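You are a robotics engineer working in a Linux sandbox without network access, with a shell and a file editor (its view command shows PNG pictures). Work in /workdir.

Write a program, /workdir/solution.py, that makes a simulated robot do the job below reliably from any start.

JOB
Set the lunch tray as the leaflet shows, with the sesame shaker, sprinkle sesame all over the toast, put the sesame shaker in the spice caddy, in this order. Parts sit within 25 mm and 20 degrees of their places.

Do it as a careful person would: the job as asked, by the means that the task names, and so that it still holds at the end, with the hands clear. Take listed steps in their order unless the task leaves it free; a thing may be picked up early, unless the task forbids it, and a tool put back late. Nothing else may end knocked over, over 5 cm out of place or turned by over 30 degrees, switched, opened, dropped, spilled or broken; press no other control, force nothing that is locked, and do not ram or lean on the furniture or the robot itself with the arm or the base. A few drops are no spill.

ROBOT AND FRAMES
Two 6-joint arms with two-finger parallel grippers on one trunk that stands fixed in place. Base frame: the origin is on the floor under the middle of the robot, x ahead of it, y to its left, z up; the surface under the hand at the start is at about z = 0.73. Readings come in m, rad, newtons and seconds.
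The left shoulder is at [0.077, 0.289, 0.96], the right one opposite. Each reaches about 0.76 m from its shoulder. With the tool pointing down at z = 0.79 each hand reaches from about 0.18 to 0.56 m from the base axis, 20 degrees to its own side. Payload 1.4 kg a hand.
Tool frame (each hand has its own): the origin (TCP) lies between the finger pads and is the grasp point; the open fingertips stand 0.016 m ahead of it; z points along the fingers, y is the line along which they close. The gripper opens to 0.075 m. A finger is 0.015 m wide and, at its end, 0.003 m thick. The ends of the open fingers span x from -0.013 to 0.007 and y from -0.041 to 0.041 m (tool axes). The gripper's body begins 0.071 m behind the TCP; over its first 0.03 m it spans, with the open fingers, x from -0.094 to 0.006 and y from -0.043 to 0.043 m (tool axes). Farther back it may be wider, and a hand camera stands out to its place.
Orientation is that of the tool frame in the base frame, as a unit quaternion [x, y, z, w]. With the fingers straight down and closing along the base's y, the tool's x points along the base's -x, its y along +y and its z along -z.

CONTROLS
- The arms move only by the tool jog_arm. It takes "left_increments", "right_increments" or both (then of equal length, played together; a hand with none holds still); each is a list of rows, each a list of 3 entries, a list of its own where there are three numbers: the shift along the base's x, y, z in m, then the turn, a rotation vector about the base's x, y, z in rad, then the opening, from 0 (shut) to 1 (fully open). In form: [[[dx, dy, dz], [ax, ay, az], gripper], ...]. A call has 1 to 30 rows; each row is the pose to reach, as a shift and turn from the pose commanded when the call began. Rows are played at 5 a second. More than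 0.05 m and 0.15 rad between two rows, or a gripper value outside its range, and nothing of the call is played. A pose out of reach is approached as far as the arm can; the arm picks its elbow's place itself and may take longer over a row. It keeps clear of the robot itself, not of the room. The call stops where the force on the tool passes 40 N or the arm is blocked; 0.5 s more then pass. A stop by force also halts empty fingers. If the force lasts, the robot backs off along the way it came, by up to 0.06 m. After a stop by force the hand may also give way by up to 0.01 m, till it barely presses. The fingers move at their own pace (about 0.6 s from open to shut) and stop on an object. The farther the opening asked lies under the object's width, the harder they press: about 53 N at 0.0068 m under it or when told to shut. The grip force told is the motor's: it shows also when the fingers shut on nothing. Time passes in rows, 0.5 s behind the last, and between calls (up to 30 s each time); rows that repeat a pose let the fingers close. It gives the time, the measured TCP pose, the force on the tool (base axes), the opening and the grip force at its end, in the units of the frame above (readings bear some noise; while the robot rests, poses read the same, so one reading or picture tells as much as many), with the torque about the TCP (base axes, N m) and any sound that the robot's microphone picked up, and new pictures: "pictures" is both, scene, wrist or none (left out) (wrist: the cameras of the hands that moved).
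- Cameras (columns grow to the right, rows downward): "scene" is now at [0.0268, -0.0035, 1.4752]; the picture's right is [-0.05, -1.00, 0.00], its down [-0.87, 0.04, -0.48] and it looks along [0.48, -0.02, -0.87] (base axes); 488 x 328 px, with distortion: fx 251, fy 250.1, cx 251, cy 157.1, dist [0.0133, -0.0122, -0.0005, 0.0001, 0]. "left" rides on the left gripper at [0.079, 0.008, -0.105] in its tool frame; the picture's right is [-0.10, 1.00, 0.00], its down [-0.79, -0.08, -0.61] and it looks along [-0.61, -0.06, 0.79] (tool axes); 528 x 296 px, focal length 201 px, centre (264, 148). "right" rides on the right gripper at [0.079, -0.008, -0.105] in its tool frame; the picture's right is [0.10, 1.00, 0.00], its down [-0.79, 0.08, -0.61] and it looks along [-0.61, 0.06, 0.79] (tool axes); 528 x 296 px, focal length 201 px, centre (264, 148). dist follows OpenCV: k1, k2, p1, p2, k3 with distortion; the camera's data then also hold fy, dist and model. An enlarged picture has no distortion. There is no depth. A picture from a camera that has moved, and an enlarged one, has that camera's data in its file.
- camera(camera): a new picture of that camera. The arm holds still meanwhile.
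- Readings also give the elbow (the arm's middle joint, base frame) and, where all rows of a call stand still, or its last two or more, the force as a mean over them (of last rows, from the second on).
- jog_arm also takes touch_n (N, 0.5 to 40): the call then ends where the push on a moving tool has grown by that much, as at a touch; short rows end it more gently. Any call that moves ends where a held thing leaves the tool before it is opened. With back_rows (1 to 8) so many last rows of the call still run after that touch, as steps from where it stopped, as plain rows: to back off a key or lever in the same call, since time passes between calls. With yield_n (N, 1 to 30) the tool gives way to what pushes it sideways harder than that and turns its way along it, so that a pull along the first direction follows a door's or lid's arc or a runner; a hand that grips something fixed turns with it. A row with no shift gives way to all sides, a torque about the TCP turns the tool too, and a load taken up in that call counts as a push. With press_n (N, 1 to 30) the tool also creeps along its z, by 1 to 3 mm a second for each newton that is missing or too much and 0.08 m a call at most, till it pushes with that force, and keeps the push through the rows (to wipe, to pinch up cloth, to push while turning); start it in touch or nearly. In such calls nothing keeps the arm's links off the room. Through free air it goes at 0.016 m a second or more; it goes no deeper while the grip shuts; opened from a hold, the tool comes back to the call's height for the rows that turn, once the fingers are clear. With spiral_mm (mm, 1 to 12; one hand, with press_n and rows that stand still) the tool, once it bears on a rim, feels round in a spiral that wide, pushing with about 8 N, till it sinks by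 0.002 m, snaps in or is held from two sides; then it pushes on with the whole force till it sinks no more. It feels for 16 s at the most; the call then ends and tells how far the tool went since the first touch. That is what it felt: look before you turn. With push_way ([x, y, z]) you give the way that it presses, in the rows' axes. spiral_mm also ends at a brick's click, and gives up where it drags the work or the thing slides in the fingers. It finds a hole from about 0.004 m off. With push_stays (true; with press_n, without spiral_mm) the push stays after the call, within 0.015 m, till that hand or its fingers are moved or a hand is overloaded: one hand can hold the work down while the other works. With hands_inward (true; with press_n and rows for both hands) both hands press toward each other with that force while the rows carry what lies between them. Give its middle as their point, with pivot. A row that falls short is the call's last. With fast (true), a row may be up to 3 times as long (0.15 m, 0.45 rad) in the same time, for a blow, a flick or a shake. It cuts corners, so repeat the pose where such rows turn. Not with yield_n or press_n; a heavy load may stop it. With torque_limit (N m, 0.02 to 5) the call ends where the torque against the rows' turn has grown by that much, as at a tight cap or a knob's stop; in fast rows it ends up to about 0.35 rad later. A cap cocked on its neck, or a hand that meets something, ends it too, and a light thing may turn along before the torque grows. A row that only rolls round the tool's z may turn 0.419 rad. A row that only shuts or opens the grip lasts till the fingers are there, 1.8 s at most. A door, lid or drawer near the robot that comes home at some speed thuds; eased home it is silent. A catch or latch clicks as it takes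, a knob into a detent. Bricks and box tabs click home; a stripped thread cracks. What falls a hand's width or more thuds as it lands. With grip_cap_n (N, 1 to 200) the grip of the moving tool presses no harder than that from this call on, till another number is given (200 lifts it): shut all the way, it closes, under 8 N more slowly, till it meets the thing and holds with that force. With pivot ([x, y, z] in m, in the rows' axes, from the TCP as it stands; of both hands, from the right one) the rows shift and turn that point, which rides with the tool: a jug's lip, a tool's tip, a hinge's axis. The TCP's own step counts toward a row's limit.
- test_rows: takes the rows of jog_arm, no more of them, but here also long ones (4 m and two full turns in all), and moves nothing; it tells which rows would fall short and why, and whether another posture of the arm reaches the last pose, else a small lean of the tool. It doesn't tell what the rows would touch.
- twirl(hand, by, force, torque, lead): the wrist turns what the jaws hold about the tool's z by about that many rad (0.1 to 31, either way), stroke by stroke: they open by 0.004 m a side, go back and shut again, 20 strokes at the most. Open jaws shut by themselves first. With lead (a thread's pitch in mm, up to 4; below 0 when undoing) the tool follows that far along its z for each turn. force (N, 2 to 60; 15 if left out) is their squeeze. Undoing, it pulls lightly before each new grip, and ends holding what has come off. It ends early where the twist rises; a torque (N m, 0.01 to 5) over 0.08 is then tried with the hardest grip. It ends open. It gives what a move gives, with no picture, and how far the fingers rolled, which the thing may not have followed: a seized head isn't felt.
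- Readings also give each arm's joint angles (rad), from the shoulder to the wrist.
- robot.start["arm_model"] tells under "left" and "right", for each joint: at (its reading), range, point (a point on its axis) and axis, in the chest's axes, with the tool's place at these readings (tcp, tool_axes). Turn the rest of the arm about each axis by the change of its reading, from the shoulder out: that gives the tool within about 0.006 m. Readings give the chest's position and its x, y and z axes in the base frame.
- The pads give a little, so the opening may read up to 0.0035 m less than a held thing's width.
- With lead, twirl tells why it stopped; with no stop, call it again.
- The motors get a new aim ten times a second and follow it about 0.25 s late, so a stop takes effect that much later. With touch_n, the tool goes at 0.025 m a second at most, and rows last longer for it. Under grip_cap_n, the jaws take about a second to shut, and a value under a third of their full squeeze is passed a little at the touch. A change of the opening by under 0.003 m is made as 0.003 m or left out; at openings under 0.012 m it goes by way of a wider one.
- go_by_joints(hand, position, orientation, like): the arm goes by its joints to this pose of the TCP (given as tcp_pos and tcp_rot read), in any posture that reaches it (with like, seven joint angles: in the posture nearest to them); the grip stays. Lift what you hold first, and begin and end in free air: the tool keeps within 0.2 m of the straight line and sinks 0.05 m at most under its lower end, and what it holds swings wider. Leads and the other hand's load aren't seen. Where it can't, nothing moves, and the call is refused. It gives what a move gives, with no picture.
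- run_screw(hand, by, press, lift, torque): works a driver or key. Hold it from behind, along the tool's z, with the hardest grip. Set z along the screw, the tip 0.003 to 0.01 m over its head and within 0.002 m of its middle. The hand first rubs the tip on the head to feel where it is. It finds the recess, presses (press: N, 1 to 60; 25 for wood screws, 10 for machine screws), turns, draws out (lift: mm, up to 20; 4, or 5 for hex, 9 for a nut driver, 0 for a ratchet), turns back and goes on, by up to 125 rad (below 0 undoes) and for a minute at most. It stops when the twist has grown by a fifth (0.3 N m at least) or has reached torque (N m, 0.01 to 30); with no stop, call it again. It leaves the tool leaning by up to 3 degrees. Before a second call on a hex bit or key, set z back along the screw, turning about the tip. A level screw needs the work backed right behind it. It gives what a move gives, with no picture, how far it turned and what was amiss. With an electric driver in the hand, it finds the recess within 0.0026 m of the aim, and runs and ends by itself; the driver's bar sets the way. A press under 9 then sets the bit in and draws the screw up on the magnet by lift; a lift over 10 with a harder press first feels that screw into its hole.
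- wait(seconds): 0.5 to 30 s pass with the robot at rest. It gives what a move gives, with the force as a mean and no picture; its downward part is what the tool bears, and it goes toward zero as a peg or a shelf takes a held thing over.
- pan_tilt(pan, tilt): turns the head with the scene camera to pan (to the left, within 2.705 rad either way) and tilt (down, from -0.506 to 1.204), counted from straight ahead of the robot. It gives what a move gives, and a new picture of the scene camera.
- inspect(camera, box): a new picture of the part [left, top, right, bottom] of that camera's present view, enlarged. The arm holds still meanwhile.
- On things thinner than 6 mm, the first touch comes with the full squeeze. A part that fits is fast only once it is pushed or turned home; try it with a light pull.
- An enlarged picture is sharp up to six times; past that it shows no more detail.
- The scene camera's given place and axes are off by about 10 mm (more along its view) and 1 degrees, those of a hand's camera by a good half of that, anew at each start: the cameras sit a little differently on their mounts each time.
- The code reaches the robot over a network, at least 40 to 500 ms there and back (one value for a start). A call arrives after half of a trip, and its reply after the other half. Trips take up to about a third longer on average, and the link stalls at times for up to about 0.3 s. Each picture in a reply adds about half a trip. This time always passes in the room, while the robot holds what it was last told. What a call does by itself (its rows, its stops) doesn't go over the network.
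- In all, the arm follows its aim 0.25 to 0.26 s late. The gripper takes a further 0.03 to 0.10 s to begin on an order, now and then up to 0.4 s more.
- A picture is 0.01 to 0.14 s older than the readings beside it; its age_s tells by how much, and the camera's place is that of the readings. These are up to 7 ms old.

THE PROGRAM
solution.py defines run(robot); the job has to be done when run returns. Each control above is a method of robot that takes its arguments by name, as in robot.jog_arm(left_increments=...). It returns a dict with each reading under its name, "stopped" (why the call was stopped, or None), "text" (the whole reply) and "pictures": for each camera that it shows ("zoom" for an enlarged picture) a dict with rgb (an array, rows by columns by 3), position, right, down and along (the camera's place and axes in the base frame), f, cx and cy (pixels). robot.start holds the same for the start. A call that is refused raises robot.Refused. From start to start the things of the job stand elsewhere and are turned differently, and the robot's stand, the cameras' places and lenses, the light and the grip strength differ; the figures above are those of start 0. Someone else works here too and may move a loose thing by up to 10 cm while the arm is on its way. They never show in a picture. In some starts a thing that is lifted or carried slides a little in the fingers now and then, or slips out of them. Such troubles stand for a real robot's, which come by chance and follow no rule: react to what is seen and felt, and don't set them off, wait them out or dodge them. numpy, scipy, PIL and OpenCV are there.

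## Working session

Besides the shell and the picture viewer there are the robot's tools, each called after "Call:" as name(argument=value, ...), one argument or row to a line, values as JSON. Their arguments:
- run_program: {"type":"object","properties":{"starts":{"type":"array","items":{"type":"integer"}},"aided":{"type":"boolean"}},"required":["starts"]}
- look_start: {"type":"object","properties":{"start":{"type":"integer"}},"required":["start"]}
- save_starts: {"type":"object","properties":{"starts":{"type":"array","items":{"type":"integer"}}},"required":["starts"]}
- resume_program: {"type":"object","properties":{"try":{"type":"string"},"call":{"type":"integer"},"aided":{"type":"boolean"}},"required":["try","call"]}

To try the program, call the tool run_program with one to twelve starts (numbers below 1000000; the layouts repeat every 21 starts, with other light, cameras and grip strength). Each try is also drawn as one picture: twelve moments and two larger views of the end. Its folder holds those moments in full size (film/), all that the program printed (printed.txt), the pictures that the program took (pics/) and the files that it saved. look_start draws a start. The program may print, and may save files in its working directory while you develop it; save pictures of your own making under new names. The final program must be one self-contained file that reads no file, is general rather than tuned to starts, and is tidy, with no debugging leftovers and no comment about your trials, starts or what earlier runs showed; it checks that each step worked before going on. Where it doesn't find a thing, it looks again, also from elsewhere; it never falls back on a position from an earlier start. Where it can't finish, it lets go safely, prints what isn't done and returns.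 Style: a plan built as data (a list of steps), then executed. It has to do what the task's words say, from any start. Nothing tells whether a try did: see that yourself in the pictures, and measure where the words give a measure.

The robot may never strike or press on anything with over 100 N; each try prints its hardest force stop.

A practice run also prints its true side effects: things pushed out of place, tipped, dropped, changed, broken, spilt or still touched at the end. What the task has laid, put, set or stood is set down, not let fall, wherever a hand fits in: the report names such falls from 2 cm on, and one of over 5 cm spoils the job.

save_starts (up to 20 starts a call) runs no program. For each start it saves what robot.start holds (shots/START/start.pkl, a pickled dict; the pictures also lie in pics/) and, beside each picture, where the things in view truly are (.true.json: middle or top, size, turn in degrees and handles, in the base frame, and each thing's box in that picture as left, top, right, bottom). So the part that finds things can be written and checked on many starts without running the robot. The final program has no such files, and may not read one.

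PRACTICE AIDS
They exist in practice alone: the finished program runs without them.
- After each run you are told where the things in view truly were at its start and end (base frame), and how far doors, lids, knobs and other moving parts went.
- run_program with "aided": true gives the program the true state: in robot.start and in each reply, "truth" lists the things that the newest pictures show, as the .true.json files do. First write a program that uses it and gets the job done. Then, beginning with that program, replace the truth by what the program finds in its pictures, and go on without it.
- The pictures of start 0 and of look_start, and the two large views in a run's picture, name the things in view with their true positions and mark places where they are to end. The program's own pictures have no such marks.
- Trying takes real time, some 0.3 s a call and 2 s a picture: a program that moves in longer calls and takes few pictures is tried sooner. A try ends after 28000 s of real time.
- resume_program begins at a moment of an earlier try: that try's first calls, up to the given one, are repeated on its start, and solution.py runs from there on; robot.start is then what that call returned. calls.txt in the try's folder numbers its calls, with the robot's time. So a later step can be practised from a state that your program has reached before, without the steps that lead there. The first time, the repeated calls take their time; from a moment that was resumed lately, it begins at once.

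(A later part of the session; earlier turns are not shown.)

Call:
run_program(
  starts=[161],
  aided=true,
)

```text
start 161: the program crashed; ended at 90 s after 32 calls; force stops 0; side effects: none; picture: runs/063_start161/film.png
truly, at the start (base frame, m): lunch tray middle [0.428, -0.021, 0.738], turned -3.0 degrees; toast plate middle [0.359, 0.262, 0.74], turned -90.0 degrees; goulash bowl middle [0.336, -0.262, 0.758], turned 83.0 degrees; sprout salad dish middle [0.473, -0.235, 0.747], turned 84.0 degrees; small milk pack middle [0.45, -0.401, 0.766], turned -104.0 degrees; mandarin middle [0.321, -0.41, 0.75], turned -110.0 degrees; grape jelly cup middle [0.684, -0.318, 0.747], turned -81.0 degrees; school spoon middle [0.52, -0.459, 0.746], turned -91.0 degrees; drinking straw middle [0.44, -0.324, 0.797], turned -105.0 degrees; sesame shaker middle [0.618, 0.26, 0.773], turned 6.0 degrees; honey toast middle [0.36, 0.261, 0.743]; caddy top [0.533, 0.26, 0.735], turned -89.0 degrees; straw holder middle [0.44, -0.324, 0.747], turned -105.0 degrees; spoon rest middle [0.521, -0.451, 0.736], turned -91.0 degrees; spice caddy middle [0.533, 0.26, 0.741], turned -89.0 degrees
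truly, at the end (base frame, m): lunch tray middle [0.428, -0.021, 0.738], turned -3.0 degrees; toast plate middle [0.359, 0.262, 0.74], turned -90.0 degrees; goulash bowl middle [0.336, -0.262, 0.758], turned 83.0 degrees; sprout salad dish middle [0.473, -0.235, 0.747], turned 84.0 degrees; small milk pack middle [0.45, -0.401, 0.766], turned -104.0 degrees; mandarin middle [0.321, -0.41, 0.75], turned -110.0 degrees; grape jelly cup middle [0.684, -0.318, 0.747], turned -81.0 degrees; school spoon middle [0.52, -0.459, 0.746], turned -91.0 degrees; drinking straw middle [0.44, -0.324, 0.797], turned -105.0 degrees; sesame shaker middle [0.618, 0.26, 0.773], turned 6.0 degrees; honey toast middle [0.36, 0.261, 0.743]; caddy top [0.533, 0.26, 0.735], turned -89.0 degrees; spice caddy middle [0.533, 0.26, 0.741], turned -89.0 degrees; school lunch leaflet middle [0.775, -0.009, 0.863], turned -95.0 degrees
goal [-0.34  0.9   1.19  0.86  0.75  1.83] at [-0.339  0.902  1.185  0.852  0.756  1.831] [0.598 0.336 0.894]
Traceback (most recent call last):
  File "solution.py", line 2232, in run
    print('  %.1f'%r['clock'],np.delete(r['left_joint angles'],2),r['left_force'])
                   ~^^^^^^^^^
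KeyError: 'clock'
```

```bash
cd /workdir; ls; wc -l src/*; cat tools/build.sh
```

```text
__pycache__
dev
pics
runs
shots
solution.py
src
src_v1
src_v10
src_v11
src_v2
src_v3
src_v4
src_v5
src_v6
src_v7
src_v8
src_v9
start0
tools
   141 src/a_base.py
   235 src/b_things.py
   356 src/c_vision.py
    91 src/d_arm.py
   177 src/e_motion.py
   442 src/f_plan.py
   295 src/g_world.py
   483 src/h_job.py
  2220 total
#!/bin/bash
# usage: build.sh [extra dev file ...]  -> solution.py
cd /workdir; cat src/*.py "$@" > solution.py; python3 -m py_compile solution.py && wc -l solution.py
```

```bash
cd /workdir; cat src/a_base.py src/b_things.py
```

```text
"""Sets a school lunch tray as its leaflet shows, sprinkles sesame on the toast, stows the shaker."""
import re
from itertools import chain as concatenated
from itertools import product
from operator import itemgetter
from typing import Callable, NamedTuple

import cv2
import numpy as np
from scipy.linalg import block_diag
from scipy.optimize import differential_evolution, least_squares
from scipy.spatial.transform import Rotation

# ---------------------------------------------------------------- geometry

TABLE = 0.73
TABLE_LOW, TABLE_HIGH = np.array([0.15, -0.74]), np.array([0.88, 0.62])
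UP = np.array([0.0, 0.0, 1.0])
DOWN = np.diag([-1.0, 1.0, -1.0])
SIDE = {"left": 1.0, "right": -1.0}


class Trouble(Exception):
    """Something isn't as expected; the step has to start again from a fresh look."""


class Slip(Trouble):
    """The thing that is named has left the fingers."""

    def __str__(self):
        return f"the {self.args[0]} slipped out of the fingers"


def turn(vector):
    return Rotation.from_rotvec(vector).as_matrix()


def rotvec(matrix):
    return Rotation.from_matrix(matrix).as_rotvec()


def about(axis, angle):
    """Rotation matrices about the x (0), y (1) or z (2) axis, for one angle or an array of them."""
    angle = np.asarray(angle, float)
    m = np.zeros(angle.shape + (3, 3))
    i, j = (axis + 1) % 3, (axis + 2) % 3
    m[..., axis, axis] = 1.0
    m[..., i, i] = m[..., j, j] = np.cos(angle)
    m[..., j, i] = np.sin(angle)
    m[..., i, j] = -np.sin(angle)
    return m


def frame(position=(0.0, 0.0, 0.0), rotation=np.eye(3)):
    """Homogeneous transforms, for one pose or arrays of them."""
    position, rotation = np.asarray(position, float), np.asarray(rotation, float)
    m = np.zeros(np.broadcast_shapes(position.shape[:-1], rotation.shape[:-2]) + (4, 4))
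    m[..., :3, :3], m[..., :3, 3], m[..., 3, 3] = rotation, position, 1.0
    return m


def inverse(pose):
    back = np.swapaxes(pose[..., :3, :3], -1, -2)
    return frame(-(back @ pose[..., :3, 3:])[..., 0], back)


def apply(pose, points):
    return np.asarray(points) @ np.swapaxes(pose[..., :3, :3], -1, -2) + (
        pose[..., None, :3, 3] if pose.ndim > 2 else pose[:3, 3])


def shifted(pose, vector):
    return frame(pose[..., :3, 3] + vector, pose[..., :3, :3])


def nudged(pose, twist):
    """The pose shifted by twist[:3] and turned about its own origin by twist[3:] (base axes)."""
    return frame(pose[:3, 3] + twist[:3], turn(twist[3:]) @ pose[:3, :3])


def gap(start, end):
    """The twist that nudges start onto end."""
    return np.r_[end[:3, 3] - start[:3, 3], rotvec(end[:3, :3] @ start[:3, :3].T)]


def yaw_of(pose):
    return np.arctan2(pose[1, 0], pose[0, 0])


def tilt_of(pose):
    return np.arccos(np.clip(pose[..., 2, 2], -1, 1))


def upright(pose):
    """The pose turned the shortest way till its z is vertical."""
    axis = np.cross(pose[:3, 2], UP)
    return nudged(pose, np.r_[0, 0, 0, axis * tilt_of(pose) / max(np.linalg.norm(axis), 1e-9)])


def looseness(shift, rise, tilt, spin, lever=(0.0, 0.0, 0.0)):
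    """The covariance of a pose that may shift, and turn about a point at that lever from its origin."""
    carry = np.eye(6)
    carry[:3, 3:] = np.cross(np.eye(3), lever)
    return carry @ np.diag(np.maximum([shift, shift, rise, tilt, tilt, spin], 1e-5) ** 2) @ carry.T


def wrap(angle, period=2 * np.pi):
    return (angle + period / 2) % period - period / 2


def unit(vector):
    return vector / np.linalg.norm(vector, axis=-1, keepdims=True)


def ramp(value, low, high):
    return np.clip((value - low) / (high - low), 0.0, 1.0)


def circle(radius, z, count=72, x=0.0):
    a = np.arange(count) * 2 * np.pi / count
    return np.c_[x + radius * np.cos(a), radius * np.sin(a), np.full(count, z)]


def lathe(*profile):
    return np.vstack([circle(radius, z) for radius, z in profile])


def oblong(half_x, half_y, corner, z, x=0.0):
    """Points round a rectangle with rounded corners."""
    a = np.linspace(0, np.pi / 2, 7)
    arc = np.c_[half_x - corner + corner * np.cos(a), half_y - corner + corner * np.sin(a)]
    t = np.linspace(0, 1, 6, endpoint=False)
    quarter = np.vstack([arc, np.c_[t * (half_x - corner), np.full(6, half_y)],
                         np.c_[np.full(6, half_x), t * (half_y - corner)]])
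    flat = np.vstack([quarter * sign for sign in ((1, 1), (-1, 1), (-1, -1), (1, -1))])
    return np.c_[flat[:, 0] + x, flat[:, 1], np.full(len(flat), z)]


def grid(xs, ys, zs):
    return np.stack(np.meshgrid(xs, ys, zs), -1).reshape(-1, 3).astype(float)


# ---------------------------------------------------------------- the things

TRAY_FLOOR = 0.004
CADDY_FLOOR = 0.005
HANDLE_X = -0.020
MILK_TOP = 0.072
HOLE_RADIUS = 0.00375
STRAW_RADIUS = 0.0028
SEAT = 0.003


class Shape:
    """What a thing looks like, in its own frame (origin under its middle).

    outlines: (colour, points) whose convex hull is seen as an edge of that colour.
    probes:   (colour, weight, points at one height) that tell it from everything else.
    period:   the turn after which it looks the same; None for round things.
    body:     points round all of it, where its outlines leave something out.
    """

    def __init__(self, outlines, probes, period=None, needs=0.5, hides=True, body=None):
        self.outlines, self.probes, self.period, self.needs, self.hides = outlines, probes, period, needs, hides
        self.points = np.vstack([points for _, points in outlines]) if body is None else body


def disc(radius, z):
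    return lathe(*[(r, z) for r in np.linspace(0.2, 1, 5) * radius])


def line(x0, x1, y, z):
    return grid(np.linspace(x0, x1, 40), np.atleast_1d(y), [z])


def carton(top):
    return np.vstack([oblong(0.027, 0.027, 0.001, z) for z in (0.0, top)])


BOTTLE = lathe((0.021, 0.0), (0.021, 0.053), (0.0118, 0.078), (0.0118, 0.086))
COLLAR = lathe((0.0118, 0.078), (0.0118, 0.086))
CUP = lathe((0.026, 0.0335), (0.018, 0.0))
TUBE = lathe((STRAW_RADIUS, 0.0), (STRAW_RADIUS, 0.125))

SHAPES = {
    "tray": Shape(
        [("yellow", np.vstack([oblong(0.180, 0.140, 0.028, 0.016), oblong(0.178, 0.138, 0.026, 0.0)]))],
        [("yellow", 1.0, oblong(0.174, 0.134, 0.02, 0.016)), ("yellow", -1.0, oblong(0.190, 0.150, 0.03, 0.016))],
        np.pi, needs=0.4, hides=False),
    "leaflet": Shape(
        [("pale", np.vstack([grid([-0.21, 0.21], [0.0], [0.0]), grid([-0.21, 0.21], [0.12], [0.265])]))],
        [("pale", 0.5, line(-0.2, 0.2, 0.008, 0.0)), ("pale", -0.5, line(-0.2, 0.2, -0.008, 0.0)),
         ("pale", 0.5, grid([-0.203, 0.203], [0.02], [0.044])), ("pale", -0.5, grid([-0.218, 0.218], [0.02], [0.044])),
         ("pale", -0.6, grid([-0.235, 0.235], np.linspace(0.01, 0.07, 7), [0.0]))],
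        2 * np.pi),
    "plate": Shape(
        [("pale", lathe((0.094, 0.020), (0.0933, 0.017)))],
        [("pale", 1.0, circle(0.090, 0.020)), ("pale", -1.0, circle(0.104, 0.012))], needs=0.45),
    "toast": Shape(
        [("crumb", oblong(0.061, 0.056, 0.012, 0.020))],
        [("pale", -1.0, oblong(0.056, 0.051, 0.008, 0.020)), ("pale", 1.0, oblong(0.067, 0.062, 0.040, 0.018))],
        np.pi, needs=0.3, hides=False),
    "bowl": Shape(
        [("pale", lathe((0.056, 0.057), (0.049, 0.020), (0.032, 0.0)))],
        [("pale", 0.5, circle(0.054, 0.057)), ("red", 0.5, disc(0.036, 0.042)), ("pale", -0.5, circle(0.066, 0.05))]),
    "salad": Shape(
        [("pale", lathe((0.044, 0.035), (0.0345, 0.005)))],
        [("pale", 1.0, circle(0.041, 0.035)), ("pale", -0.8, circle(0.053, 0.03)), ("red", -1.0, disc(0.03, 0.035)),
         ("blue", -3.0, disc(0.035, 0.035))]),
    "milk": Shape(
        [("carton", carton(MILK_TOP)), ("blue", circle(0.008, 0.072))],
        [("blue", 0.6, circle(0.006, 0.072)), ("blue", -2.0, lathe((0.012, 0.072), (0.018, 0.072))),
         ("pale", 0.2, circle(0.014, 0.072)), ("pale", 0.3, oblong(0.024, 0.024, 0.001, 0.072)),
         ("pale", -0.3, oblong(0.031, 0.031, 0.001, 0.072))],
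        np.pi / 2),
    "mandarin": Shape(
        [("orange", lathe((0.012, 0.039), (0.0205, 0.0353), (0.0246, 0.0295), (0.027, 0.020), (0.0246, 0.0105),
                          (0.0205, 0.0047), (0.012, 0.0)))],
        [("orange", 1.0, lathe((0.015, 0.022), (0.021, 0.022))), ("orange", -1.0, circle(0.036, 0.022))]),
    "jelly": Shape(
        [("cup", CUP), ("purple", circle(0.0085, 0.0335))],
        [("purple", 0.4, disc(0.006, 0.034)), ("pale", 0.3, circle(0.013, 0.034)), ("purple", -0.3, circle(0.013, 0.034)),
         ("purple", 0.3, circle(0.0195, 0.034))]),
    "spoon": Shape(
        [("green", np.vstack([oblong(0.0545, 0.006, 0.004, z, HANDLE_X) for z in (0.001, 0.007)])),
         ("pale", circle(0.016, 0.007) * [1.25, 1, 1] + [0.0555, 0, 0])],
        [("green", 0.7, line(-0.07, 0.03, 0.0, 0.005)), ("green", -0.7, line(-0.07, 0.03, [-0.014, 0.014], 0.005)),
         ("pale", 0.3, disc(0.012, 0.005) + [0.056, 0, 0])],
        2 * np.pi, hides=False),
    "straw": Shape(
        [("red", TUBE)],
        [probe for z in (0.036, 0.046, 0.07, 0.09, 0.112, 0.121)
         for probe in (("red", 1 / 6, circle(0.0005, z)), ("red", -1 / 6, circle(0.011, z)))]
        + [("red", -0.2, circle(0.0005, z)) for z in (0.012, 0.022, 0.132, 0.14)],
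        needs=0.4),
    "shaker": Shape(
        [("collar", COLLAR)],
        [("moss", 1.0, circle(0.0108, 0.082)), ("moss", -1.2, circle(0.019, 0.084)), ("moss", -0.7, circle(0.003, 0.085))],
        needs=0.35, body=BOTTLE),
    "caddy": Shape(
        [("walnut", np.vstack([oblong(0.050, 0.040, 0.006, z) for z in (0.0, 0.021)]))],
        [("walnut", 0.8, oblong(0.046, 0.036, 0.006, 0.012)), ("walnut", 0.2, oblong(0.030, 0.022, 0.006, 0.012)),
         ("walnut", -1.0, oblong(0.058, 0.048, 0.010, 0.012))],
        np.pi, needs=0.4),
}


class Solid(NamedTuple):
    """An upright prism with rounded corners, in its thing's frame; with a wall, only its rim."""
    half_x: float
    half_y: float
    corner: float
    top: float
    wall: float = 0.0
    x: float = 0.0
    y: float = 0.0


def cylinder(radius, top):
    return [Solid(radius, radius, radius, top)]


SOLIDS = {
    "tray": [Solid(0.180, 0.140, 0.028, TRAY_FLOOR), Solid(0.180, 0.140, 0.028, 0.016, wall=0.007)],
    "leaflet": [Solid(0.215, 0.1, 0.0, 0.09 * (k + 1), y=0.095 + 0.02 * k) for k in range(3)],
    "plate": cylinder(0.094, 0.020),
    "toast": [Solid(0.063, 0.060, 0.012, 0.022)],
    "bowl": cylinder(0.056, 0.057),
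    "salad": cylinder(0.044, 0.036),
    "milk": [Solid(0.027, 0.027, 0.001, 0.072)],
    "mandarin": cylinder(0.027, 0.040),
    "jelly": cylinder(0.026, 0.034),
    "spoon": [Solid(0.0755, 0.007, 0.004, 0.008), Solid(0.020, 0.016, 0.016, 0.008, x=0.0555)],
    "rest": [Solid(0.006, 0.016, 0.0, 0.005, x=x) for x in (-0.040, 0.025)],
    "straw": cylinder(0.007, 0.125),
    "holder": cylinder(0.028, 0.030),
    "shaker": cylinder(0.021, 0.086),
    "caddy": [Solid(0.050, 0.040, 0.008, CADDY_FLOOR), Solid(0.050, 0.040, 0.008, 0.022, wall=0.006)],
    "robot": [Solid(0.16, 0.44, 0.0, 0.13)],
}


HULLS = {
    "straw": grid([0.0], [0.0], [0.0, 0.03, 0.06]),
    "shaker": np.vstack([circle(0.021, 0.0, 8), circle(0.021, 0.058, 8), circle(0.012, 0.086, 4)]),
}


class Hold(NamedTuple):
    """How a thing is gripped: at one of some points of its own frame, with the fingers closing along its y."""
    points: list
    depth: float            # how far the fingertips reach past that point
    width: float
    opening: float
    force: float
    spins: int              # the turns about its axis that leave it the same
    flare: float = 0.0      # how far the gripped wall leans outward
    leans: tuple = (0.0,)   # how far the fingers may lean against the gripped faces
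    askew: tuple = ((0, 0, 0),)  # turns by which the open fingers may miss the faces; shutting, they turn the thing
    speed: float = 0.03     # metres per row while it is carried
    sag: float = 0.08       # how far it may have tipped in the fingers since it was last seen
    slide: float = 0.012    # how much lower it may come to hang and still be held
    stray: float = 10.0     # what it costs per metre to grip away from the first point
    frail: bool = False     # whether the first touch of a shutting grip would crush it


HOLDS = {
    "tray": Hold([(x, 0.1375, 0.016) for x in np.array([0, -1, 1, -2, 2, -3, 3]) * 0.015], 0.008, 0.004, 0.018, 200, 2,
                 flare=0.12),
    "plate": Hold([(0, 0.0925, 0.020)], 0.012, 0.003, 0.020, 200, 36, flare=0.3, speed=0.02),
    "bowl": Hold([(0, 0.0545, 0.057)], 0.013, 0.003, 0.020, 200, 24, flare=0.19, speed=0.016),
    "salad": Hold([(0, 0.0415, 0.035)], 0.012, 0.003, 0.019, 200, 24, flare=0.3, speed=0.02,
                  askew=tuple((-lean, 0, 0) for lean in (0.0, 0.45, 0.6, 0.68, 0.75, 0.82))),
    "milk": Hold([(0, 0, 0.050), (0.008, 0, 0.058), (-0.008, 0, 0.058)], 0.014, 0.054, 0.075, 8, 4, slide=0.034,
                 askew=((0, 0, 0), (0, 0, 0.22), (0, 0, -0.22)), stray=200.0),
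    "mandarin": Hold([(0, 0, 0.021)], 0.011, 0.054, 0.072, 6, 24, slide=0.018),
    "jelly": Hold([(0, 0, 0.032)], 0.013, 0.052, 0.070, 6, 24, slide=0.018),
    "spoon": Hold([(x, 0, 0.004) for x in (-0.005, -0.018, -0.060)], 0.004, 0.012, 0.026, 25, 1, slide=0.024,
                  leans=tuple(np.linspace(-0.72, 0.72, 13))),
    "straw": Hold([(0, 0, 0.108), (0, 0, 0.094)], 0.012, 0.006, 0.026, 200, 24, slide=0.028, frail=True),
    "shaker": Hold([(0, 0, 0.052)], 0.014, 0.042, 0.066, 200, 24, sag=0.01, slide=0.034),
}


class Fall(NamedTuple):
    """A tall thing that may topple. Lying, it is handled as a thing of its own, whose x runs to the top."""
    radius: float
    length: float
    looks: list  # (colour, what a pixel counts without and with it, points whose convex hull shows it)
    grips: list  # where it may be taken, from its foot

    @property
    def lying(self):
        return frame([-self.length / 2, 0, self.radius], about(1, np.pi / 2))


FALLS = {
    "milk": Fall(0.027, MILK_TOP, [("carton", (-0.7, 1.0), carton(MILK_TOP)), ("blue", (-0.1, 0.7), carton(0.02))],
                 [0.046, 0.036, 0.026]),
    "straw": Fall(0.003, 0.125, [("red", (-0.4, 1.0), TUBE)], [0.078, 0.072, 0.066, 0.098, 0.115]),
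    "jelly": Fall(0.022, 0.034, [("cup", (-0.7, 1.0), CUP), ("pale", (-0.05, 0.7), circle(0.026, 0.0335))], [0.031]),
    "shaker": Fall(0.021, 0.086, [("glass", (-0.7, 1.0), BOTTLE), ("moss", (-0.2, 1.5), COLLAR)],
                   [0.050, 0.038, 0.026, 0.014]),
}


def fallen(name):
    return "fallen " + name


def describe_fallen(name, fall):
    half, radius, hold = fall.length / 2, fall.radius, HOLDS[name]
    SHAPES[fallen(name)] = Shape([(colour, apply(fall.lying, points)) for colour, _, points in fall.looks], [],
                                 2 * np.pi, hides=False)
    SOLIDS[fallen(name)] = [Solid(half, radius, radius / 3, 2 * radius)]
    hold = hold._replace(points=[(x - half, 0, radius * height) for x in fall.grips for height in (1.0, 1.3)],
                         opening=min(hold.opening, hold.width + 0.018), spins=1, leans=(0.0, 0.3, -0.3), sag=0.05,
                         stray=10.0)
    if name == "straw":
        hold = hold._replace(points=hold.points[::2], depth=0.0045, opening=0.018, spins=2, leans=(0.0,))
    HOLDS[fallen(name)] = hold


for item in FALLS.items():
    describe_fallen(*item)


def riders(name, poses):
    """What lies on the named thing or sticks in it."""
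    return [rider for rider, carrier, within in (("toast", "plate", 0.05), ("straw", "milk", 0.028)) if carrier == name
            and rider in poses and name in poses and np.linalg.norm((poses[rider] - poses[name])[:2, 3]) < within]


def without(poses, name):
    """All things but one and its riders."""
    return {other: pose for other, pose in poses.items() if other not in (name, *riders(name, poses))}
```

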